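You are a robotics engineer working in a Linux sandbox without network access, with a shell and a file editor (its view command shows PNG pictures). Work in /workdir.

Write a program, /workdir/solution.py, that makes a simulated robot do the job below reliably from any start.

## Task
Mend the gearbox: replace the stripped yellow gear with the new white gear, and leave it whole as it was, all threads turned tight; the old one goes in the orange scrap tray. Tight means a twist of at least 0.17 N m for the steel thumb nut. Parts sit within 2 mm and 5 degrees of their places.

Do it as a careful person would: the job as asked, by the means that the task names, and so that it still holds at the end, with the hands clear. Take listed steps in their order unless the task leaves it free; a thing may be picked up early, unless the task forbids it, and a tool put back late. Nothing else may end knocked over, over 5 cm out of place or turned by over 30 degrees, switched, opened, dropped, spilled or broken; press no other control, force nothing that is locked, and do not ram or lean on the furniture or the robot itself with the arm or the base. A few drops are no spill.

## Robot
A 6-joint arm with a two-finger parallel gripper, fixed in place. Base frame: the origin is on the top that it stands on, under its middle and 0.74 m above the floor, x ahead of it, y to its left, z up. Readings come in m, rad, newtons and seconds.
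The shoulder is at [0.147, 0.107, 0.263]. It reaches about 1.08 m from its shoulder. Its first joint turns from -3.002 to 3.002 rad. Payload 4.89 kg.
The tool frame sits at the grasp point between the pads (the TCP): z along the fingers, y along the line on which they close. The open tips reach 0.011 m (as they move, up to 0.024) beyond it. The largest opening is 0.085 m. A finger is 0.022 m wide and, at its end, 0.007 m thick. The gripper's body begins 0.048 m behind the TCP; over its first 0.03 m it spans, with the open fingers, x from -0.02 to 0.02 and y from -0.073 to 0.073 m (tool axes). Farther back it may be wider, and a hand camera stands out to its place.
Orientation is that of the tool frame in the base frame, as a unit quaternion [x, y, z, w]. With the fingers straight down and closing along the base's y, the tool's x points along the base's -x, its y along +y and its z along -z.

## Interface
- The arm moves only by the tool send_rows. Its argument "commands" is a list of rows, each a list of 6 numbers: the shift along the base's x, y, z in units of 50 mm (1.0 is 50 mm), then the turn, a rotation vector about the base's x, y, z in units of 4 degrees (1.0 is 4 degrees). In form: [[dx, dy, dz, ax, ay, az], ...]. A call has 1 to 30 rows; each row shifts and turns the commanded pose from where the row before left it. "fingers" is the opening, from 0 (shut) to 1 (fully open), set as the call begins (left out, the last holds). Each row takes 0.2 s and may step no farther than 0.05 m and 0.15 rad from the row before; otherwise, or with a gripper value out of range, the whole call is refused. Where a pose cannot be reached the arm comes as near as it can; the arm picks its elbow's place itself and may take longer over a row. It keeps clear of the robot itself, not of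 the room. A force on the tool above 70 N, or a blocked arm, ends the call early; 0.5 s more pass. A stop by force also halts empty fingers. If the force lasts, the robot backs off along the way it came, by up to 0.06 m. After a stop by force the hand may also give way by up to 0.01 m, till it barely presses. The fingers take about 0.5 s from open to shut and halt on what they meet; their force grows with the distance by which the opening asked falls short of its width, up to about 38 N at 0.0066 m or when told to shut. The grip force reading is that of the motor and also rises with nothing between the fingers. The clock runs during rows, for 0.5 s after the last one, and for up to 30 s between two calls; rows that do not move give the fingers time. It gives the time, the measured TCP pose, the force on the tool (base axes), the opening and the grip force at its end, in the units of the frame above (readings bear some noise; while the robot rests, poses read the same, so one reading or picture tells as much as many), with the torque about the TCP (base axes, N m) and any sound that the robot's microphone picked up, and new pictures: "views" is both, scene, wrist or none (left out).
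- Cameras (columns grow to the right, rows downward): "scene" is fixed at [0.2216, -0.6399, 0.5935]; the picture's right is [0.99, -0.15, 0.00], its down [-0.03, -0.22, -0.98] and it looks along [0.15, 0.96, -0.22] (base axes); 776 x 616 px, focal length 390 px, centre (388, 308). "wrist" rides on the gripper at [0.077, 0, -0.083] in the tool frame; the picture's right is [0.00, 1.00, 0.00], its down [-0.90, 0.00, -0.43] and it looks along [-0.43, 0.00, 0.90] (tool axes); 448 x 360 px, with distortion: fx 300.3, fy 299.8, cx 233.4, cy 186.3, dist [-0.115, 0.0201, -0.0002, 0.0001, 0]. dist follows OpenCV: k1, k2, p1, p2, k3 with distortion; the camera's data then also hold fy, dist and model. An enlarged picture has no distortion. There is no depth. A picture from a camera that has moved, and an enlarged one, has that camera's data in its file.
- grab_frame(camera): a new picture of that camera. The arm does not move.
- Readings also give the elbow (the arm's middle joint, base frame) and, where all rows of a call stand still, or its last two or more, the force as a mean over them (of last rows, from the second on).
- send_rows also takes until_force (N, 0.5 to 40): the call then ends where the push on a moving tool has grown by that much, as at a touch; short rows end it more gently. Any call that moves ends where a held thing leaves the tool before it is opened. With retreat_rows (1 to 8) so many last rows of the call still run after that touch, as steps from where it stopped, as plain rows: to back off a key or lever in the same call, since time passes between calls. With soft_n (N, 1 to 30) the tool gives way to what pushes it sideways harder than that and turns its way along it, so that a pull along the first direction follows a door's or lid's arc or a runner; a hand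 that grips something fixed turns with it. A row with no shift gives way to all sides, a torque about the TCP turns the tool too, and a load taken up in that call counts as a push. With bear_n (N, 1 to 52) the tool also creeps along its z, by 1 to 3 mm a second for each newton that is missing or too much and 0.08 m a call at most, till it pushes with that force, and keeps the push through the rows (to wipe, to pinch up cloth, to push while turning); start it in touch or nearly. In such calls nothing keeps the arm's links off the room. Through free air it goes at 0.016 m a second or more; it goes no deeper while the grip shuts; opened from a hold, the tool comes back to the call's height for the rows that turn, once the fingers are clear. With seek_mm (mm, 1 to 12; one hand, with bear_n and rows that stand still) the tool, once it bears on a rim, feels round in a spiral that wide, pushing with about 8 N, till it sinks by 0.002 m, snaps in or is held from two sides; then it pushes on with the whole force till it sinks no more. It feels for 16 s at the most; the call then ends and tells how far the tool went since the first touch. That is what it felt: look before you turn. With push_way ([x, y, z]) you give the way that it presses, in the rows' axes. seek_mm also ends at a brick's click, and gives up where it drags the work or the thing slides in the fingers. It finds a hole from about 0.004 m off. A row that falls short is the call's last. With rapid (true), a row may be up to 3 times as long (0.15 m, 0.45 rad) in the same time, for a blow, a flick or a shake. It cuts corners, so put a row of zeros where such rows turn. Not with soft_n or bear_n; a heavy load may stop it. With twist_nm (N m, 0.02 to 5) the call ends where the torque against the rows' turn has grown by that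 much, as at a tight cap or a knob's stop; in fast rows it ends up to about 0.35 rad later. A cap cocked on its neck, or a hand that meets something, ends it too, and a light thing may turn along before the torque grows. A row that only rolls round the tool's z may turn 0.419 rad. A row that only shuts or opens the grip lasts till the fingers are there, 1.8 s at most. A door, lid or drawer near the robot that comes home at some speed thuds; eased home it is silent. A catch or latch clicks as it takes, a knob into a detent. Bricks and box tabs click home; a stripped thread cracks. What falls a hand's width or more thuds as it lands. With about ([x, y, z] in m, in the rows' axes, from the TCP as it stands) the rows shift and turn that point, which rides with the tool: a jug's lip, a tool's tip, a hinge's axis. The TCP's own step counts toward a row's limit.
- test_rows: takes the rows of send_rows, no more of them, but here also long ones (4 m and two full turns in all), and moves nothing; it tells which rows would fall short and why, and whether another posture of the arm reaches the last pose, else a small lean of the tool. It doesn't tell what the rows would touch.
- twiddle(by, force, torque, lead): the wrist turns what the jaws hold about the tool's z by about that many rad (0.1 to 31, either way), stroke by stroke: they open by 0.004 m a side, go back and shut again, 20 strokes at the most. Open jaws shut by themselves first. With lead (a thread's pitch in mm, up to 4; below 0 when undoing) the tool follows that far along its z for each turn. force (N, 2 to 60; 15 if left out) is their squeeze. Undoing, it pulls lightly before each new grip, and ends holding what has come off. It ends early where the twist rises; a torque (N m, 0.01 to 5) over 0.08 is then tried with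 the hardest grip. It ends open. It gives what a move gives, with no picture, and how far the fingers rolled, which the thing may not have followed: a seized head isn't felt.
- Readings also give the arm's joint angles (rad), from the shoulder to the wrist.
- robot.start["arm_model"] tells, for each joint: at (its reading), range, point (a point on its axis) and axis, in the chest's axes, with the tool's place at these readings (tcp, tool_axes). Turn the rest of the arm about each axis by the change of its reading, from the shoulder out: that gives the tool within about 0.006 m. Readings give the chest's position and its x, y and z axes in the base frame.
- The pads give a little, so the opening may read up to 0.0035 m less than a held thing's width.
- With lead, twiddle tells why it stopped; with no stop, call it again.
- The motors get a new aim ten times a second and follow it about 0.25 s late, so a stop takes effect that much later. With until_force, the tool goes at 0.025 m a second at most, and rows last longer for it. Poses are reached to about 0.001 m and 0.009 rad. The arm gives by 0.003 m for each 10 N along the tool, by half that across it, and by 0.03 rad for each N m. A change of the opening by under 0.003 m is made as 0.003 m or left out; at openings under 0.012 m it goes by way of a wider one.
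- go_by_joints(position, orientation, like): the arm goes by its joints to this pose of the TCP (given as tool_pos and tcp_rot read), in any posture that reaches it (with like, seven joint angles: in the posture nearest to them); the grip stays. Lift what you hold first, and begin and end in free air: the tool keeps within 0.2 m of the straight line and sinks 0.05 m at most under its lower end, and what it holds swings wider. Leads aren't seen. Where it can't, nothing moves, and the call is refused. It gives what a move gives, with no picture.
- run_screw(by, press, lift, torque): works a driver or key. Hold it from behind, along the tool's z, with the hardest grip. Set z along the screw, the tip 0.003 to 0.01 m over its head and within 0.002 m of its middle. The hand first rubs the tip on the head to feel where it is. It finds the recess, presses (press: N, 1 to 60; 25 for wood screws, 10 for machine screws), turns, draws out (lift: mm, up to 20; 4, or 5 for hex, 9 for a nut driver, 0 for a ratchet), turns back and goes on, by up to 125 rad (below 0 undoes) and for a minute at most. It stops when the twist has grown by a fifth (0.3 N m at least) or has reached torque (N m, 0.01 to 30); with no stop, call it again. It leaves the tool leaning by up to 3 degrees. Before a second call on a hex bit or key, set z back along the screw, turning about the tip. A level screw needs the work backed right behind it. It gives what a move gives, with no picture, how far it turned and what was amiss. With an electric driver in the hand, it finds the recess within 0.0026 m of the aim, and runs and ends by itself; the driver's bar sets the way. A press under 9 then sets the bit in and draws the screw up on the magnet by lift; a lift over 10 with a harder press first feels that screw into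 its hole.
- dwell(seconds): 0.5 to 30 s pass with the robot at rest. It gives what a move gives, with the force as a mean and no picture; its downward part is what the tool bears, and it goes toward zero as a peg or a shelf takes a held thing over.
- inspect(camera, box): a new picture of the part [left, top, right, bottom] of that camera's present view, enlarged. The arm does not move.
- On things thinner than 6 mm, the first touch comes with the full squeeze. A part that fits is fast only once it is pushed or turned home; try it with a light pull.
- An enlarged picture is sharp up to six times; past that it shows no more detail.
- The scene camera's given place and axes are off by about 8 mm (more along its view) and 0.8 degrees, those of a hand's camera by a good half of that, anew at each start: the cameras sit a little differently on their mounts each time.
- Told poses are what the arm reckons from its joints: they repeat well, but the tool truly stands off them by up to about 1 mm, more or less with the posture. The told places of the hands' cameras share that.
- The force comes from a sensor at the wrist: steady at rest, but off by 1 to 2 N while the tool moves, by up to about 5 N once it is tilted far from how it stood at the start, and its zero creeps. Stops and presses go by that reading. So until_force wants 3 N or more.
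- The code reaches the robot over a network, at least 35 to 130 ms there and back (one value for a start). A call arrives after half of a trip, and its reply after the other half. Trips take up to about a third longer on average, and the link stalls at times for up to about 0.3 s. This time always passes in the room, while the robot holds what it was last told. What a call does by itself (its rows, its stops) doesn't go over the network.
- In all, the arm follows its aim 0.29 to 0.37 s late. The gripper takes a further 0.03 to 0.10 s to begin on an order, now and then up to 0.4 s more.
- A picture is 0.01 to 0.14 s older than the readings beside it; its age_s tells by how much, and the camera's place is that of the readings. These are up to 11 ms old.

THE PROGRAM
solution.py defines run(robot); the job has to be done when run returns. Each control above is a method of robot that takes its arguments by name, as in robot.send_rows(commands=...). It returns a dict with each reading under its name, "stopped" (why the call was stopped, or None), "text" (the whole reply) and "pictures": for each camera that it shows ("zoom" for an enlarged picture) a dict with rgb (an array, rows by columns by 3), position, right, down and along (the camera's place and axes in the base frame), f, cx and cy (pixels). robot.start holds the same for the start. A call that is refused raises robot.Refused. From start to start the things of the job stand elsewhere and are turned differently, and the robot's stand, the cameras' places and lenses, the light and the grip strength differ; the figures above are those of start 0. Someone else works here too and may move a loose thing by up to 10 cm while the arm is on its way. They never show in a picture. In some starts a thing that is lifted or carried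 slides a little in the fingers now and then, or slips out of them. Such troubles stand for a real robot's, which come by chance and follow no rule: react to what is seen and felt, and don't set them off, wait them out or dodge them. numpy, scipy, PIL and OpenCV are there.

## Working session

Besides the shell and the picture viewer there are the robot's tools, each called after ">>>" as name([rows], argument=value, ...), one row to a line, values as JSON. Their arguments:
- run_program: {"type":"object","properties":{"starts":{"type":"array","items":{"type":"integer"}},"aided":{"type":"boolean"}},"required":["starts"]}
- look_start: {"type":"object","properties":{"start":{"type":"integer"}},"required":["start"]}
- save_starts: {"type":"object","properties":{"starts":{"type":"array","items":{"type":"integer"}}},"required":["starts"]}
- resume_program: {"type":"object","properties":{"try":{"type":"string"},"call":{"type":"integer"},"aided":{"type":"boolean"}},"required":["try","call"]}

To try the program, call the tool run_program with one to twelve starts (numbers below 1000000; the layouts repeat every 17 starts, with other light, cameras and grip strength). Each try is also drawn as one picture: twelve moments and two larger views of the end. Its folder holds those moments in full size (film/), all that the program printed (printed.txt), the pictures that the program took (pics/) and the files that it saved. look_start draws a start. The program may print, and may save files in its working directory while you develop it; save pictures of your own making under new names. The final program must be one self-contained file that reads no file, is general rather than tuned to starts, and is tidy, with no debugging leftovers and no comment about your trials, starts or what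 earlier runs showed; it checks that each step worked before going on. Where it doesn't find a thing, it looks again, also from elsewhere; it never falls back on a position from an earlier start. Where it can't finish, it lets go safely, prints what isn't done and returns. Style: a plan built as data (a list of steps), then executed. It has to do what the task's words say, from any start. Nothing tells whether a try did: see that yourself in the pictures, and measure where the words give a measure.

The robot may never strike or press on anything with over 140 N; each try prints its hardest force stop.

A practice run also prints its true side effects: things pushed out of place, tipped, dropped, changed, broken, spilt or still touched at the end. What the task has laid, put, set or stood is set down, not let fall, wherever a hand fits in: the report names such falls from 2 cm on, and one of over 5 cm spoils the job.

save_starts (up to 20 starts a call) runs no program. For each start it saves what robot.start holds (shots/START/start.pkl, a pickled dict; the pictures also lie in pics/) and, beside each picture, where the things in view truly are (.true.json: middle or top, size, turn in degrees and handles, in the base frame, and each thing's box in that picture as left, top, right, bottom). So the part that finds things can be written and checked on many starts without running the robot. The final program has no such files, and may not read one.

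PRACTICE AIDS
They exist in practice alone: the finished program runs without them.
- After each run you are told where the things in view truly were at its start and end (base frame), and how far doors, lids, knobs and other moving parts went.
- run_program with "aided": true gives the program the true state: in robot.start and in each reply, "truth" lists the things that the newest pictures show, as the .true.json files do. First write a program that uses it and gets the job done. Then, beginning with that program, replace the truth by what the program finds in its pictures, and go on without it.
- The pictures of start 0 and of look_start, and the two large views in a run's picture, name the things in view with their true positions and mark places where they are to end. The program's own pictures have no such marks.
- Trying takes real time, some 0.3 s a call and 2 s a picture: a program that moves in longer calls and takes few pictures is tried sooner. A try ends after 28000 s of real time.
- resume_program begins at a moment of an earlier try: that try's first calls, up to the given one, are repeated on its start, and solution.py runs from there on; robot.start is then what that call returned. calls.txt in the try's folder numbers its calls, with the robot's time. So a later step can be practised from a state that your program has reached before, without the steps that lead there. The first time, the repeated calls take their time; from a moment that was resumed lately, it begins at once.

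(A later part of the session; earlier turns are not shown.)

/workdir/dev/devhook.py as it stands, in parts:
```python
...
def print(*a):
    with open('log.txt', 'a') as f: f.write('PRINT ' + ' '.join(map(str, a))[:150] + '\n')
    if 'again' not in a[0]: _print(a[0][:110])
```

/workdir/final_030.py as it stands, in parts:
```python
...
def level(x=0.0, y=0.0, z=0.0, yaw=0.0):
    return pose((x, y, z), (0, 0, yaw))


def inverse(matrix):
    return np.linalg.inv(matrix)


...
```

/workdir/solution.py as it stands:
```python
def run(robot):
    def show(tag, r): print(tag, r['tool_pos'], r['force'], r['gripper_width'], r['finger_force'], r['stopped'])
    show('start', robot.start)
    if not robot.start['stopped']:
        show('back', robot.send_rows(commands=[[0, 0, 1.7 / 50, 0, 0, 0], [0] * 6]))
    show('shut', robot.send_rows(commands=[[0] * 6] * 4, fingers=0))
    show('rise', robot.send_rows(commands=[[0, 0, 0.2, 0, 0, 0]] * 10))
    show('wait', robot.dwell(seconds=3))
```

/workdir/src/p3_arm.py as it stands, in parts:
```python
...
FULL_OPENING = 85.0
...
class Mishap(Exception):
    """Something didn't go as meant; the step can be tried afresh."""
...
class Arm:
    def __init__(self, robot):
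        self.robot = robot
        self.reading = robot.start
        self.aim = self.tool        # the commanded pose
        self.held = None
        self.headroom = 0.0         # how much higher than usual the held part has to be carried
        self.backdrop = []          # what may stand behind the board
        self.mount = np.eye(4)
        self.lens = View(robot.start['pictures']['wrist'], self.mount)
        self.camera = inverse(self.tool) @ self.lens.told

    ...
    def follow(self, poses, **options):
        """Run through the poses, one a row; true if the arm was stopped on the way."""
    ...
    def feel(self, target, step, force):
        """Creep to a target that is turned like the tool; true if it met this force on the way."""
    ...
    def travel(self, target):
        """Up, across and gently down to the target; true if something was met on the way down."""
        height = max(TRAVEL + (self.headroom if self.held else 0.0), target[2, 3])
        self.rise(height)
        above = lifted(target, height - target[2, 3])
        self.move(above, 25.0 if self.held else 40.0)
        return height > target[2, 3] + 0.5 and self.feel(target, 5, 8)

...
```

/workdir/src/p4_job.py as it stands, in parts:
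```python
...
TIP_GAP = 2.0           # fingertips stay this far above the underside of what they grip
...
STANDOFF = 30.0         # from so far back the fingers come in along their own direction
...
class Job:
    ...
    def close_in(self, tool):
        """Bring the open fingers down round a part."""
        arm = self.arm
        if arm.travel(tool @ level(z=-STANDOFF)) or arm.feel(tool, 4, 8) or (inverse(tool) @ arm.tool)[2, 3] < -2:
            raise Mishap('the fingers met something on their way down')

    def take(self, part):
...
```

>>> resume_program(try="030_start406", call=281)

```text
start 406: the program ran to its end; ended at 838 s after 4 calls; force stops 0; side effects: gear silver is still touched; picture: runs/038_start406/film.png
truly, at the start (base frame, m): new white gear middle [0.687, 0.042, 0.017], turned 51.0 degrees; black gear middle [0.564, 0.095, 0.059], turned 0.0 degrees; aluminium gear middle [0.534, 0.095, 0.068], turned 0.0 degrees; steel output gear middle [0.564, 0.095, 0.082], turned 0.0 degrees; blue gear cover middle [0.545, 0.095, 0.082], turned 0.0 degrees; red output disc middle [0.564, 0.095, 0.092], turned 0.0 degrees; steel thumb nut middle [0.485, 0.095, 0.093], turned 0.0 degrees; steel thumb nut middle [0.605, 0.095, 0.093], turned 0.0 degrees; stripped yellow gear middle [0.534, 0.095, 0.05], turned 0.0 degrees; gear scrap top [0.305, 0.165, 0.012], turned 0.0 degrees; gearbox housing middle [0.545, 0.095, 0.053], turned 0.0 degrees; green work board middle [0.545, 0.075, 0.009], turned 0.0 degrees; orange scrap tray middle [0.305, 0.165, 0.021], turned 0.0 degrees; gearbox leaflet middle [0.486, 0.403, 0.133], turned 9.0 degrees
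truly, at the end (base frame, m): new white gear middle [0.533, 0.095, 0.05], turned 53.0 degrees; black gear middle [0.563, 0.095, 0.059], turned 0.0 degrees; aluminium gear middle [0.405, 0.095, 0.117], turned 0.0 degrees; steel output gear middle [0.654, -0.035, 0.022], turned 0.0 degrees; blue gear cover middle [0.535, -0.005, 0.012], turned 0.0 degrees; red output disc middle [0.415, 0.005, 0.013], turned 0.0 degrees; steel thumb nut middle [0.415, 0.164, 0.015], turned -81.0 degrees; steel thumb nut middle [0.736, 0.094, 0.015], turned -82.0 degrees; stripped yellow gear middle [0.304, 0.164, 0.021], turned 0.0 degrees; gear scrap top [0.305, 0.165, 0.012], turned 0.0 degrees; orange scrap tray middle [0.305, 0.165, 0.021], turned 0.0 degrees; gearbox housing middle [0.544, 0.095, 0.053], turned 0.0 degrees; green work board middle [0.545, 0.075, 0.009], turned 0.0 degrees; gearbox leaflet middle [0.486, 0.403, 0.133], turned 9.0 degrees; teal t-shirt middle [0.071, 0.305, 0.039], its own corners (two of the hem, then the upper outer ends) [[0.152, 0.3, 0.006], [0.076, 0.282, 0.005], [0.055, 0.403, 0.005], [0.132, 0.232, 0.007]], the middle of its top edge [-0.021, 0.358, 0.006], 17% lying open; white basket middle [0.08, 0.315, 0.04], turned 90.0 degrees
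start [0.4048, 0.0951, 0.0296] [0.0, -0.1, 0.4] 0.0576 0.1 None
back [0.4045, 0.0954, 0.0316] [-0.3, 0.0, 0.4] 0.0576 0.0 None
shut [0.4045, 0.0954, 0.0318] [-0.7, 0.3, 0.6] 0.0432 40.3 None
rise [0.4048, 0.0953, 0.1315] [-0.4, -0.3, -0.6] 0.0432 40.1 None
wait [0.4049, 0.0953, 0.1314] [-0.6, -0.1, -0.6] 0.0432 39.6 None
```

```bash
cd /workdir && PYTHONPATH=dev python - <<'E'
import re
def rep(path, old, new):
    s=open(path).read(); assert s.count(old)==1, (path, s.count(old)); open(path,'w').write(s.replace(old,new))
rep('src/p3_arm.py', """        self.held = None
        self.follow([self.aim] * 4, fingers=min(1.0, opening / FULL_OPENING))
""", """        self.held = None
        for _ in range(2):          # a stop by force halts the fingers, so then they are told again
            if not self.follow([self.aim] * 4, fingers=min(1.0, opening / FULL_OPENING)):
                return
""")
rep('src/p4_job.py', """        if arm.travel(tool @ level(z=-STANDOFF)) or arm.feel(tool, 4, 8) or (inverse(tool) @ arm.tool)[2, 3] < -2:
            raise Mishap('the fingers met something on their way down')
""", """        met = arm.travel(tool @ level(z=-STANDOFF)) or arm.feel(tool, 4, 8)
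        beyond = (inverse(tool) @ arm.tool)[2, 3]
        if met or beyond < -2:
            raise Mishap('the fingers met something on their way down')
        if beyond > TIP_GAP / 2:        # the tips need the gap, as they reach further when they shut
            arm.follow([arm.aim @ level(z=-beyond)] * 2)
""")
E
python dev/build.py final && diff solution.py final_030.py; awk 'length>120' solution.py | wc -l; grep -n "dev(" solution.py; cp solution.py final_039.py; cp -r src src_039; python -c "print([(s,s%17) for s in range(413,437)])"
```

```text
1488 lines
782,784c782
<         for _ in range(2):          # a stop by force halts the fingers, so then they are told again
<             if not self.follow([self.aim] * 4, fingers=min(1.0, opening / FULL_OPENING)):
<                 return
---
>         self.follow([self.aim] * 4, fingers=min(1.0, opening / FULL_OPENING))
1150,1152c1148
<         met = arm.travel(tool @ level(z=-STANDOFF)) or arm.feel(tool, 4, 8)
<         beyond = (inverse(tool) @ arm.tool)[2, 3]
<         if met or beyond < -2:
---
>         if arm.travel(tool @ level(z=-STANDOFF)) or arm.feel(tool, 4, 8) or (inverse(tool) @ arm.tool)[2, 3] < -2:
1154,1155d1149
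<         if beyond > TIP_GAP / 2:        # the tips need the gap, as they reach further when they shut
<             arm.follow([arm.aim @ level(z=-beyond)] * 2)
0
[(413, 5), (414, 6), (415, 7), (416, 8), (417, 9), (418, 10), (419, 11), (420, 12), (421, 13), (422, 14), (423, 15), (424, 16), (425, 0), (426, 1), (427, 2), (428, 3), (429, 4), (430, 5), (431, 6), (432, 7), (433, 8), (434, 9), (435, 10), (436, 11)]
```

>>> run_program(starts=[413,414,415,416,417,418,419,420,421,422,423,424])

```text
start 413: the program ran to its end; ended at 1466 s after 478 calls; force stops 0; side effects: none; picture: runs/039_start413/film.png
truly, at the start (base frame, m): new white gear middle [0.702, 0.045, 0.017], turned 111.0 degrees; black gear middle [0.564, 0.095, 0.059], turned 0.0 degrees; aluminium gear middle [0.534, 0.095, 0.068], turned 0.0 degrees; steel output gear middle [0.564, 0.095, 0.082], turned 0.0 degrees; blue gear cover middle [0.545, 0.095, 0.082], turned 0.0 degrees; red output disc middle [0.564, 0.095, 0.092], turned 0.0 degrees; steel thumb nut middle [0.485, 0.095, 0.093], turned 0.0 degrees; steel thumb nut middle [0.605, 0.095, 0.093], turned 0.0 degrees; stripped yellow gear middle [0.534, 0.095, 0.05], turned 0.0 degrees; gear scrap top [0.305, 0.165, 0.012], turned 0.0 degrees; gearbox leaflet middle [0.469, 0.388, 0.133], turned -1.0 degrees; gearbox housing middle [0.545, 0.095, 0.053], turned 0.0 degrees; green work board middle [0.545, 0.075, 0.009], turned 0.0 degrees; orange scrap tray middle [0.305, 0.165, 0.021], turned 0.0 degrees
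truly, at the end (base frame, m): new white gear middle [0.532, 0.096, 0.05], turned 113.0 degrees; black gear middle [0.562, 0.096, 0.059], turned 0.0 degrees; aluminium gear middle [0.532, 0.096, 0.068], turned 1.0 degrees; steel output gear middle [0.562, 0.096, 0.082], turned 0.0 degrees; blue gear cover middle [0.543, 0.096, 0.082], turned 0.0 degrees; red output disc middle [0.563, 0.096, 0.092], turned 0.0 degrees; steel thumb nut middle [0.483, 0.096, 0.093], turned -107.0 degrees; steel thumb nut middle [0.603, 0.096, 0.093], turned -106.0 degrees; stripped yellow gear middle [0.305, 0.165, 0.021], turned 1.0 degrees; gear scrap top [0.305, 0.165, 0.012], turned 0.0 degrees; gearbox housing middle [0.543, 0.096, 0.053], turned 0.0 degrees; green work board middle [0.545, 0.075, 0.009], turned 0.0 degrees; gearbox leaflet middle [0.469, 0.388, 0.133], turned -1.0 degrees; orange scrap tray middle [0.305, 0.165, 0.021], turned 0.0 degrees
The gearbox is mended.

start 414: the program ran to its end; ended at 1442 s after 474 calls; force stops 0; side effects: none; picture: runs/039_start414/film.png
truly, at the start (base frame, m): new white gear middle [0.785, 0.067, 0.017], turned -35.0 degrees; black gear middle [0.564, 0.095, 0.059], turned 0.0 degrees; aluminium gear middle [0.534, 0.095, 0.068], turned 0.0 degrees; steel output gear middle [0.564, 0.095, 0.082], turned 0.0 degrees; blue gear cover middle [0.545, 0.095, 0.082], turned 0.0 degrees; red output disc middle [0.564, 0.095, 0.092], turned 0.0 degrees; steel thumb nut middle [0.485, 0.095, 0.093], turned 0.0 degrees; steel thumb nut middle [0.605, 0.095, 0.093], turned 0.0 degrees; stripped yellow gear middle [0.534, 0.095, 0.05], turned 0.0 degrees; gear scrap top [0.305, 0.165, 0.012], turned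 0.0 degrees; gearbox housing middle [0.545, 0.095, 0.053], turned 0.0 degrees; green work board middle [0.545, 0.075, 0.009], turned 0.0 degrees; orange scrap tray middle [0.305, 0.165, 0.021], turned 0.0 degrees
truly, at the end (base frame, m): new white gear middle [0.532, 0.096, 0.05], turned -37.0 degrees; black gear middle [0.562, 0.096, 0.059], turned 1.0 degrees; aluminium gear middle [0.532, 0.096, 0.068], turned 1.0 degrees; steel output gear middle [0.562, 0.096, 0.082], turned 0.0 degrees; blue gear cover middle [0.543, 0.096, 0.082], turned 0.0 degrees; red output disc middle [0.561, 0.096, 0.092], turned 0.0 degrees; steel thumb nut middle [0.483, 0.095, 0.093], turned -106.0 degrees; steel thumb nut middle [0.603, 0.096, 0.093], turned -106.0 degrees; stripped yellow gear middle [0.304, 0.165, 0.021], turned 0.0 degrees; gear scrap top [0.305, 0.165, 0.012], turned 0.0 degrees; gearbox housing middle [0.543, 0.096, 0.053], turned 0.0 degrees; green work board middle [0.545, 0.075, 0.009], turned 0.0 degrees; orange scrap tray middle [0.305, 0.165, 0.021], turned 0.0 degrees; gearbox leaflet middle [0.465, 0.411, 0.133], turned -9.0 degrees
The gearbox is mended.

start 415: the program ran to its end; ended at 1456 s after 479 calls; force stops 0; side effects: none; picture: runs/039_start415/film.png
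truly, at the start (base frame, m): new white gear middle [0.813, 0.121, 0.017], turned -147.0 degrees; black gear middle [0.564, 0.095, 0.059], turned 0.0 degrees; aluminium gear middle [0.534, 0.095, 0.068], turned 0.0 degrees; steel output gear middle [0.564, 0.095, 0.082], turned 0.0 degrees; blue gear cover middle [0.545, 0.095, 0.082], turned 0.0 degrees; red output disc middle [0.564, 0.095, 0.092], turned 0.0 degrees; steel thumb nut middle [0.485, 0.095, 0.093], turned 0.0 degrees; steel thumb nut middle [0.605, 0.095, 0.093], turned 0.0 degrees; stripped yellow gear middle [0.534, 0.095, 0.05], turned 0.0 degrees; gear scrap top [0.305, 0.165, 0.012], turned 0.0 degrees; gearbox housing middle [0.545, 0.095, 0.053], turned 0.0 degrees; green work board middle [0.545, 0.075, 0.009], turned 0.0 degrees
truly, at the end (base frame, m): new white gear middle [0.533, 0.095, 0.05], turned -149.0 degrees; black gear middle [0.562, 0.095, 0.059], turned 1.0 degrees; aluminium gear middle [0.532, 0.095, 0.068], turned 1.0 degrees; steel output gear middle [0.562, 0.095, 0.081], turned 1.0 degrees; blue gear cover middle [0.543, 0.095, 0.082], turned 0.0 degrees; red output disc middle [0.562, 0.096, 0.091], turned 0.0 degrees; steel thumb nut middle [0.484, 0.095, 0.093], turned -104.0 degrees; steel thumb nut middle [0.604, 0.096, 0.093], turned -102.0 degrees; stripped yellow gear middle [0.305, 0.166, 0.021], turned 0.0 degrees; gear scrap top [0.305, 0.165, 0.012], turned 0.0 degrees; gearbox housing middle [0.544, 0.095, 0.053], turned 0.0 degrees; green work board middle [0.545, 0.075, 0.009], turned 0.0 degrees; gearbox leaflet middle [0.585, 0.352, 0.133], turned -2.0 degrees; orange scrap tray middle [0.305, 0.165, 0.021], turned 0.0 degrees
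the steel gear slipped out of the fingers; trying again
The gearbox is mended.

start 416: the program ran to its end; ended at 1405 s after 471 calls; force stops 0; side effects: none; picture: runs/039_start416/film.png
truly, at the start (base frame, m): new white gear middle [0.787, 0.129, 0.017], turned -128.0 degrees; black gear middle [0.564, 0.095, 0.059], turned 0.0 degrees; aluminium gear middle [0.534, 0.095, 0.068], turned 0.0 degrees; steel output gear middle [0.564, 0.095, 0.082], turned 0.0 degrees; blue gear cover middle [0.545, 0.095, 0.082], turned 0.0 degrees; red output disc middle [0.564, 0.095, 0.092], turned 0.0 degrees; steel thumb nut middle [0.485, 0.095, 0.093], turned 0.0 degrees; steel thumb nut middle [0.605, 0.095, 0.093], turned 0.0 degrees; stripped yellow gear middle [0.534, 0.095, 0.05], turned 0.0 degrees; gear scrap top [0.305, 0.165, 0.012], turned 0.0 degrees; gearbox housing middle [0.545, 0.095, 0.053], turned 0.0 degrees; green work board middle [0.545, 0.075, 0.009], turned 0.0 degrees
truly, at the end (base frame, m): new white gear middle [0.533, 0.097, 0.05], turned -112.0 degrees; black gear middle [0.563, 0.097, 0.059], turned 1.0 degrees; aluminium gear middle [0.533, 0.097, 0.068], turned 0.0 degrees; steel output gear middle [0.563, 0.097, 0.082], turned 1.0 degrees; blue gear cover middle [0.544, 0.097, 0.082], turned 1.0 degrees; red output disc middle [0.563, 0.097, 0.092], turned 0.0 degrees; steel thumb nut middle [0.484, 0.096, 0.093], turned -106.0 degrees; steel thumb nut middle [0.604, 0.097, 0.093], turned -104.0 degrees; stripped yellow gear middle [0.305, 0.165, 0.021], turned 0.0 degrees; gear scrap top [0.305, 0.165, 0.012], turned 0.0 degrees; gearbox housing middle [0.544, 0.097, 0.053], turned 1.0 degrees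; green work board middle [0.545, 0.075, 0.009], turned 0.0 degrees; gearbox leaflet middle [0.534, 0.393, 0.133], turned 9.0 degrees; orange scrap tray middle [0.305, 0.165, 0.021], turned 0.0 degrees
The gearbox is mended.

start 417: the program ran to its end; ended at 1456 s after 463 calls; force stops 0; side effects: none; picture: runs/039_start417/film.png
truly, at the start (base frame, m): new white gear middle [0.754, 0.106, 0.017], turned -72.0 degrees; black gear middle [0.564, 0.095, 0.059], turned 0.0 degrees; aluminium gear middle [0.534, 0.095, 0.068], turned 0.0 degrees; steel output gear middle [0.564, 0.095, 0.082], turned 0.0 degrees; blue gear cover middle [0.545, 0.095, 0.082], turned 0.0 degrees; red output disc middle [0.564, 0.095, 0.092], turned 0.0 degrees; steel thumb nut middle [0.485, 0.095, 0.093], turned 0.0 degrees; steel thumb nut middle [0.605, 0.095, 0.093], turned 0.0 degrees; stripped yellow gear middle [0.534, 0.095, 0.05], turned 0.0 degrees; gear scrap top [0.305, 0.165, 0.012], turned 0.0 degrees; gearbox housing middle [0.545, 0.095, 0.053], turned 0.0 degrees; green work board middle [0.545, 0.075, 0.009], turned 0.0 degrees; gearbox leaflet middle [0.539, 0.39, 0.133], turned -9.0 degrees; orange scrap tray middle [0.305, 0.165, 0.021], turned 0.0 degrees
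truly, at the end (base frame, m): new white gear middle [0.532, 0.097, 0.05], turned -75.0 degrees; black gear middle [0.561, 0.097, 0.059], turned 1.0 degrees; aluminium gear middle [0.532, 0.097, 0.068], turned 1.0 degrees; steel output gear middle [0.562, 0.097, 0.082], turned 1.0 degrees; blue gear cover middle [0.543, 0.097, 0.082], turned 0.0 degrees; red output disc middle [0.562, 0.097, 0.092], turned 0.0 degrees; steel thumb nut middle [0.483, 0.097, 0.093], turned -105.0 degrees; steel thumb nut middle [0.603, 0.097, 0.093], turned -106.0 degrees; stripped yellow gear middle [0.304, 0.166, 0.021], turned 0.0 degrees; gear scrap top [0.305, 0.165, 0.012], turned 0.0 degrees; gearbox housing middle [0.543, 0.097, 0.053], turned 0.0 degrees; green work board middle [0.545, 0.075, 0.009], turned 0.0 degrees; gearbox leaflet middle [0.539, 0.39, 0.133], turned -9.0 degrees; orange scrap tray middle [0.305, 0.165, 0.021], turned 0.0 degrees
The gearbox is mended.

start 418: the program ran to its end; ended at 1538 s after 532 calls; force stops 0; side effects: none; picture: runs/039_start418/film.png
truly, at the start (base frame, m): new white gear middle [0.082, -0.68, 0.017], turned 102.0 degrees; black gear middle [0.095, -0.514, 0.059], turned -90.0 degrees; aluminium gear middle [0.095, -0.484, 0.068], turned -90.0 degrees; steel output gear middle [0.095, -0.514, 0.082], turned -90.0 degrees; blue gear cover middle [0.095, -0.495, 0.082], turned -90.0 degrees; red output disc middle [0.095, -0.514, 0.092], turned -90.0 degrees; steel thumb nut middle [0.095, -0.435, 0.093], turned -90.0 degrees; steel thumb nut middle [0.095, -0.555, 0.093], turned -90.0 degrees; gear scrap top [0.165, -0.255, 0.012], turned -90.0 degrees; gearbox leaflet middle [0.366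, -0.435, 0.133], turned -85.0 degrees; orange scrap tray middle [0.165, -0.255, 0.021], turned -90.0 degrees; teal t-shirt middle [0.305, -0.021, 0.039], its own corners (two of the hem, then the upper outer ends) [[0.3, -0.102, 0.006], [0.282, -0.026, 0.005], [0.403, -0.005, 0.005], [0.232, -0.082, 0.007]], the middle of its top edge [0.358, 0.071, 0.006], 17% lying open; white basket middle [0.315, -0.03, 0.04], turned 0.0 degrees
truly, at the end (base frame, m): new white gear middle [0.096, -0.483, 0.05], turned -180.0 degrees; black gear middle [0.096, -0.513, 0.059], turned -90.0 degrees; aluminium gear middle [0.096, -0.483, 0.068], turned -90.0 degrees; steel output gear middle [0.096, -0.513, 0.082], turned -99.0 degrees; blue gear cover middle [0.096, -0.494, 0.082], turned -90.0 degrees; red output disc middle [0.096, -0.513, 0.092], turned -90.0 degrees; steel thumb nut middle [0.096, -0.434, 0.093], turned 166.0 degrees; steel thumb nut middle [0.096, -0.554, 0.093], turned 161.0 degrees; stripped yellow gear middle [0.165, -0.273, 0.021], turned -90.0 degrees; gear scrap top [0.165, -0.255, 0.012], turned -90.0 degrees; gearbox housing middle [0.096, -0.494, 0.053], turned -90.0 degrees; green work board middle [0.075, -0.495, 0.009], turned -90.0 degrees; gearbox leaflet middle [0.366, -0.435, 0.133], turned -85.0 degrees; orange scrap tray middle [0.165, -0.255, 0.021], turned -90.0 degrees
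the fingers met something on their way down; trying again
The gearbox is mended.

start 419: the program ran to its end; ended at 1508 s after 503 calls; force stops 0; side effects: none; picture: runs/039_start419/film.png
truly, at the start (base frame, m): new white gear middle [0.778, 0.126, 0.017], turned -113.0 degrees; black gear middle [0.564, 0.095, 0.059], turned 0.0 degrees; aluminium gear middle [0.534, 0.095, 0.068], turned 0.0 degrees; steel output gear middle [0.564, 0.095, 0.082], turned 0.0 degrees; blue gear cover middle [0.545, 0.095, 0.082], turned 0.0 degrees; red output disc middle [0.564, 0.095, 0.092], turned 0.0 degrees; steel thumb nut middle [0.485, 0.095, 0.093], turned 0.0 degrees; steel thumb nut middle [0.605, 0.095, 0.093], turned 0.0 degrees; stripped yellow gear middle [0.534, 0.095, 0.05], turned 0.0 degrees; gear scrap top [0.305, 0.165, 0.012], turned 0.0 degrees; gearbox housing middle [0.545, 0.095, 0.053], turned 0.0 degrees; green work board middle [0.545, 0.075, 0.009], turned 0.0 degrees; orange scrap tray middle [0.305, 0.165, 0.021], turned 0.0 degrees
truly, at the end (base frame, m): new white gear middle [0.533, 0.095, 0.05], turned -142.0 degrees; black gear middle [0.563, 0.094, 0.059], turned 0.0 degrees; aluminium gear middle [0.533, 0.095, 0.068], turned 1.0 degrees; steel output gear middle [0.563, 0.095, 0.082], turned 0.0 degrees; blue gear cover middle [0.545, 0.095, 0.082], turned -1.0 degrees; red output disc middle [0.563, 0.094, 0.092], turned 0.0 degrees; steel thumb nut middle [0.484, 0.095, 0.093], turned -107.0 degrees; steel thumb nut middle [0.604, 0.094, 0.093], turned -109.0 degrees; stripped yellow gear middle [0.305, 0.165, 0.021], turned -5.0 degrees; gear scrap top [0.305, 0.165, 0.012], turned 0.0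 degrees; gearbox housing middle [0.544, 0.095, 0.053], turned -1.0 degrees; green work board middle [0.545, 0.075, 0.009], turned 0.0 degrees; gearbox leaflet middle [0.52, 0.375, 0.133], turned 6.0 degrees; orange scrap tray middle [0.305, 0.165, 0.021], turned 0.0 degrees
the blue cover did not go on; trying again
The gearbox is mended.

start 420: the program ran to its end; ended at 1486 s after 478 calls; force stops 0; side effects: none; picture: runs/039_start420/film.png
truly, at the start (base frame, m): new white gear middle [0.796, 0.06, 0.017], turned -25.0 degrees; black gear middle [0.564, 0.095, 0.059], turned 0.0 degrees; aluminium gear middle [0.534, 0.095, 0.068], turned 0.0 degrees; steel output gear middle [0.564, 0.095, 0.082], turned 0.0 degrees; blue gear cover middle [0.545, 0.095, 0.082], turned 0.0 degrees; red output disc middle [0.564, 0.095, 0.092], turned 0.0 degrees; steel thumb nut middle [0.485, 0.095, 0.093], turned 0.0 degrees; steel thumb nut middle [0.605, 0.095, 0.093], turned 0.0 degrees; stripped yellow gear middle [0.534, 0.095, 0.05], turned 0.0 degrees; gear scrap top [0.305, 0.165, 0.012], turned 0.0 degrees; green work board middle [0.545, 0.075, 0.009], turned 0.0 degrees; gearbox housing middle [0.545, 0.095, 0.053], turned 0.0 degrees
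truly, at the end (base frame, m): new white gear middle [0.532, 0.096, 0.05], turned -29.0 degrees; black gear middle [0.563, 0.096, 0.059], turned 0.0 degrees; aluminium gear middle [0.532, 0.096, 0.068], turned 1.0 degrees; steel output gear middle [0.563, 0.096, 0.081], turned 1.0 degrees; blue gear cover middle [0.543, 0.096, 0.082], turned 0.0 degrees; red output disc middle [0.562, 0.097, 0.091], turned 0.0 degrees; steel thumb nut middle [0.483, 0.096, 0.093], turned -106.0 degrees; steel thumb nut middle [0.603, 0.096, 0.093], turned -109.0 degrees; stripped yellow gear middle [0.305, 0.165, 0.021], turned 0.0 degrees; gear scrap top [0.305, 0.165, 0.012], turned 0.0 degrees; gearbox housing middle [0.543, 0.096, 0.053], turned 0.0 degrees; green work board middle [0.545, 0.075, 0.009], turned 0.0 degrees; orange scrap tray middle [0.305, 0.165, 0.021], turned 0.0 degrees; gearbox leaflet middle [0.451, 0.415, 0.133], turned -2.0 degrees
The gearbox is mended.

start 421: the program ran to its end; ended at 1548 s after 519 calls; force stops 0; side effects: none; picture: runs/039_start421/film.png
truly, at the start (base frame, m): new white gear middle [0.799, 0.123, 0.017], turned -9.0 degrees; black gear middle [0.564, 0.095, 0.059], turned 0.0 degrees; aluminium gear middle [0.534, 0.095, 0.068], turned 0.0 degrees; steel output gear middle [0.564, 0.095, 0.082], turned 0.0 degrees; blue gear cover middle [0.545, 0.095, 0.082], turned 0.0 degrees; red output disc middle [0.564, 0.095, 0.092], turned 0.0 degrees; steel thumb nut middle [0.485, 0.095, 0.093], turned 0.0 degrees; steel thumb nut middle [0.605, 0.095, 0.093], turned 0.0 degrees; stripped yellow gear middle [0.534, 0.095, 0.05], turned 0.0 degrees; gear scrap top [0.305, 0.165, 0.012], turned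 0.0 degrees; gearbox leaflet middle [0.543, 0.37, 0.133], turned 2.0 degrees; orange scrap tray middle [0.305, 0.165, 0.021], turned 0.0 degrees; gearbox housing middle [0.545, 0.095, 0.053], turned 0.0 degrees; green work board middle [0.545, 0.075, 0.009], turned 0.0 degrees
truly, at the end (base frame, m): new white gear middle [0.532, 0.096, 0.05], turned -7.0 degrees; black gear middle [0.562, 0.096, 0.059], turned 16.0 degrees; aluminium gear middle [0.532, 0.096, 0.068], turned 0.0 degrees; steel output gear middle [0.562, 0.096, 0.082], turned 0.0 degrees; blue gear cover middle [0.543, 0.096, 0.082], turned 0.0 degrees; red output disc middle [0.562, 0.096, 0.092], turned 0.0 degrees; steel thumb nut middle [0.483, 0.096, 0.093], turned -109.0 degrees; steel thumb nut middle [0.603, 0.096, 0.093], turned -106.0 degrees; stripped yellow gear middle [0.305, 0.164, 0.021], turned 0.0 degrees; gear scrap top [0.305, 0.165, 0.012], turned 0.0 degrees; gearbox housing middle [0.543, 0.096, 0.053], turned 0.0 degrees; green work board middle [0.545, 0.075, 0.009], turned 0.0 degrees; gearbox leaflet middle [0.543, 0.37, 0.133], turned 2.0 degrees; orange scrap tray middle [0.305, 0.165, 0.021], turned 0.0 degrees
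the black gear slipped out of the fingers; trying again
The gearbox is mended.

start 422: the program ran to its end; ended at 1472 s after 481 calls; force stops 0; side effects: none; picture: runs/039_start422/film.png
truly, at the start (base frame, m): new white gear middle [0.791, 0.112, 0.017], turned 73.0 degrees; black gear middle [0.564, 0.095, 0.059], turned 0.0 degrees; aluminium gear middle [0.534, 0.095, 0.068], turned 0.0 degrees; steel output gear middle [0.564, 0.095, 0.082], turned 0.0 degrees; blue gear cover middle [0.545, 0.095, 0.082], turned 0.0 degrees; red output disc middle [0.564, 0.095, 0.092], turned 0.0 degrees; steel thumb nut middle [0.485, 0.095, 0.093], turned 0.0 degrees; steel thumb nut middle [0.605, 0.095, 0.093], turned 0.0 degrees; stripped yellow gear middle [0.534, 0.095, 0.05], turned 0.0 degrees; gear scrap top [0.305, 0.165, 0.012], turned 0.0 degrees; gearbox housing middle [0.545, 0.095, 0.053], turned 0.0 degrees; orange scrap tray middle [0.305, 0.165, 0.021], turned 0.0 degrees; green work board middle [0.545, 0.075, 0.009], turned 0.0 degrees; gearbox leaflet middle [0.531, 0.404, 0.133], turned -7.0 degrees
truly, at the end (base frame, m): new white gear middle [0.532, 0.095, 0.05], turned 75.0 degrees; black gear middle [0.562, 0.095, 0.059], turned 0.0 degrees; aluminium gear middle [0.532, 0.095, 0.068], turned 1.0 degrees; steel output gear middle [0.562, 0.095, 0.081], turned 1.0 degrees; blue gear cover middle [0.544, 0.094, 0.082], turned 0.0 degrees; red output disc middle [0.562, 0.095, 0.091], turned 0.0 degrees; steel thumb nut middle [0.483, 0.095, 0.093], turned -105.0 degrees; steel thumb nut middle [0.603, 0.095, 0.093], turned -106.0 degrees; stripped yellow gear middle [0.305, 0.163, 0.021], turned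 -2.0 degrees; gear scrap top [0.305, 0.165, 0.012], turned 0.0 degrees; gearbox housing middle [0.543, 0.095, 0.053], turned 0.0 degrees; green work board middle [0.545, 0.075, 0.009], turned 0.0 degrees; gearbox leaflet middle [0.531, 0.404, 0.133], turned -7.0 degrees; orange scrap tray middle [0.305, 0.165, 0.021], turned 0.0 degrees
the blue cover slipped out of the fingers; trying again
The gearbox is mended.

start 423: the program ran to its end; ended at 1445 s after 463 calls; force stops 0; side effects: none; picture: runs/039_start423/film.png
truly, at the start (base frame, m): new white gear middle [0.687, 0.042, 0.017], turned 51.0 degrees; black gear middle [0.564, 0.095, 0.059], turned 0.0 degrees; aluminium gear middle [0.534, 0.095, 0.068], turned 0.0 degrees; steel output gear middle [0.564, 0.095, 0.082], turned 0.0 degrees; blue gear cover middle [0.545, 0.095, 0.082], turned 0.0 degrees; red output disc middle [0.564, 0.095, 0.092], turned 0.0 degrees; steel thumb nut middle [0.485, 0.095, 0.093], turned 0.0 degrees; steel thumb nut middle [0.605, 0.095, 0.093], turned 0.0 degrees; stripped yellow gear middle [0.534, 0.095, 0.05], turned 0.0 degrees; gear scrap top [0.305, 0.165, 0.012], turned 0.0 degrees; gearbox housing middle [0.545, 0.095, 0.053], turned 0.0 degrees; green work board middle [0.545, 0.075, 0.009], turned 0.0 degrees; gearbox leaflet middle [0.486, 0.403, 0.133], turned 9.0 degrees; orange scrap tray middle [0.305, 0.165, 0.021], turned 0.0 degrees
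truly, at the end (base frame, m): new white gear middle [0.532, 0.097, 0.05], turned 53.0 degrees; black gear middle [0.562, 0.097, 0.059], turned 1.0 degrees; aluminium gear middle [0.532, 0.097, 0.068], turned 0.0 degrees; steel output gear middle [0.562, 0.097, 0.082], turned 1.0 degrees; blue gear cover middle [0.543, 0.097, 0.082], turned 1.0 degrees; red output disc middle [0.561, 0.098, 0.092], turned 0.0 degrees; steel thumb nut middle [0.483, 0.096, 0.093], turned -105.0 degrees; steel thumb nut middle [0.603, 0.097, 0.093], turned -103.0 degrees; stripped yellow gear middle [0.304, 0.165, 0.021], turned 1.0 degrees; gear scrap top [0.305, 0.165, 0.012], turned 0.0 degrees; gearbox housing middle [0.543, 0.097, 0.053], turned 0.0 degrees; green work board middle [0.545, 0.075, 0.009], turned 0.0 degrees; gearbox leaflet middle [0.486, 0.403, 0.133], turned 9.0 degrees; orange scrap tray middle [0.305, 0.165, 0.021], turned 0.0 degrees
The gearbox is mended.

start 424: the program ran to its end; ended at 1480 s after 469 calls; force stops 0; side effects: none; picture: runs/039_start424/film.png
truly, at the start (base frame, m): new white gear middle [0.721, 0.069, 0.017], turned 139.0 degrees; black gear middle [0.564, 0.095, 0.059], turned 0.0 degrees; aluminium gear middle [0.534, 0.095, 0.068], turned 0.0 degrees; steel output gear middle [0.564, 0.095, 0.082], turned 0.0 degrees; blue gear cover middle [0.545, 0.095, 0.082], turned 0.0 degrees; red output disc middle [0.564, 0.095, 0.092], turned 0.0 degrees; steel thumb nut middle [0.485, 0.095, 0.093], turned 0.0 degrees; steel thumb nut middle [0.605, 0.095, 0.093], turned 0.0 degrees; stripped yellow gear middle [0.534, 0.095, 0.05], turned 0.0 degrees; gear scrap top [0.305, 0.165, 0.012], turned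 0.0 degrees; gearbox leaflet middle [0.532, 0.392, 0.133], turned 6.0 degrees; orange scrap tray middle [0.305, 0.165, 0.021], turned 0.0 degrees; teal t-shirt middle [0.071, 0.305, 0.039], its own corners (two of the hem, then the upper outer ends) [[0.152, 0.3, 0.006], [0.076, 0.282, 0.005], [0.055, 0.403, 0.005], [0.132, 0.232, 0.007]], the middle of its top edge [-0.021, 0.358, 0.006], 17% lying open; gearbox housing middle [0.545, 0.095, 0.053], turned 0.0 degrees
truly, at the end (base frame, m): new white gear middle [0.532, 0.103, 0.05], turned 136.0 degrees; black gear middle [0.561, 0.103, 0.059], turned 1.0 degrees; aluminium gear middle [0.532, 0.103, 0.068], turned 1.0 degrees; steel output gear middle [0.562, 0.103, 0.082], turned 1.0 degrees; blue gear cover middle [0.542, 0.103, 0.082], turned 1.0 degrees; red output disc middle [0.562, 0.103, 0.092], turned 1.0 degrees; steel thumb nut middle [0.483, 0.102, 0.093], turned -106.0 degrees; steel thumb nut middle [0.603, 0.103, 0.093], turned -104.0 degrees; stripped yellow gear middle [0.304, 0.166, 0.021], turned 0.0 degrees; gear scrap top [0.305, 0.165, 0.012], turned 0.0 degrees; gearbox housing middle [0.543, 0.102, 0.053], turned 1.0 degrees; green work board middle [0.545, 0.075, 0.009], turned 0.0 degrees; gearbox leaflet middle [0.532, 0.392, 0.133], turned 6.0 degrees; orange scrap tray middle [0.305, 0.165, 0.021], turned 0.0 degrees
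The gearbox is mended.
```

View /workdir/runs/039_start424/film.png

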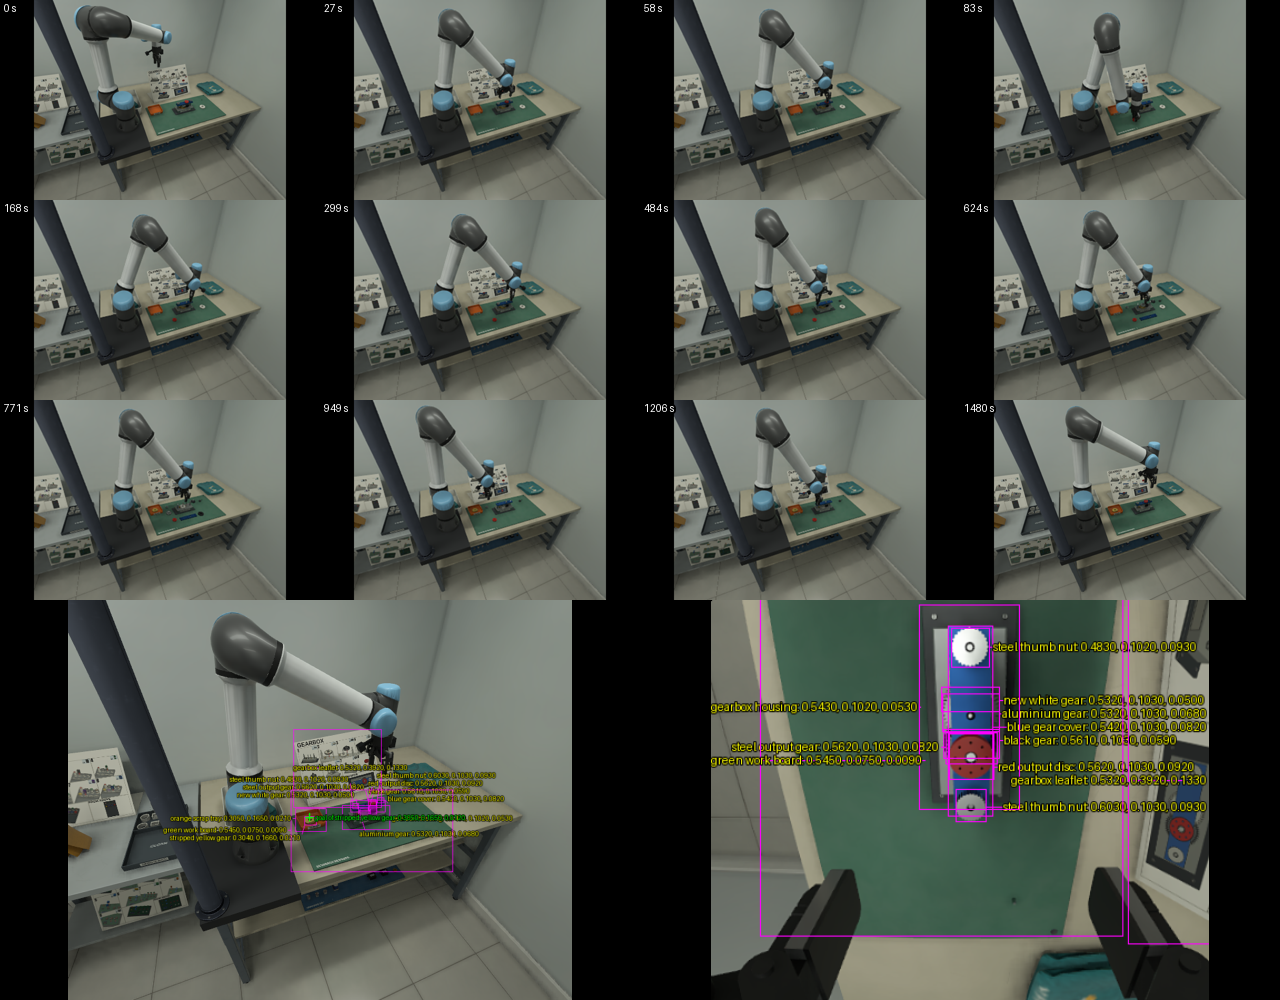

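```bash
cd /workdir && cmp solution.py final_039.py && cmp solution.py runs/039_start424/solution.py && echo identical; grep -nE "open\(|pickle|truth|dev\(|import " solution.py; python -m pyflakes solution.py 2>&1 | head; for d in runs/039_*; do echo $d: $(tr '\n' '|' < $d/printed.txt); done
```

```text
identical
5:from collections import namedtuple
6:from contextlib import suppress
7:from copy import copy
8:from dataclasses import dataclass
9:from itertools import product
10:from operator import itemgetter
12:import cv2
13:import numpy as np
14:from scipy.optimize import least_squares
15:from scipy.spatial.transform import Rotation
python3.13: No module named pyflakes
runs/039_start413: The gearbox is mended.|
runs/039_start414: The gearbox is mended.|
runs/039_start415: the steel gear slipped out of the fingers; trying again|The gearbox is mended.|
runs/039_start416: The gearbox is mended.|
runs/039_start417: The gearbox is mended.|
runs/039_start418: the fingers met something on their way down; trying again|The gearbox is mended.|
runs/039_start419: the blue cover did not go on; trying again|The gearbox is mended.|
runs/039_start420: The gearbox is mended.|
runs/039_start421: the black gear slipped out of the fingers; trying again|The gearbox is mended.|
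runs/039_start422: the blue cover slipped out of the fingers; trying again|The gearbox is mended.|
runs/039_start423: The gearbox is mended.|
runs/039_start424: The gearbox is mended.|
```

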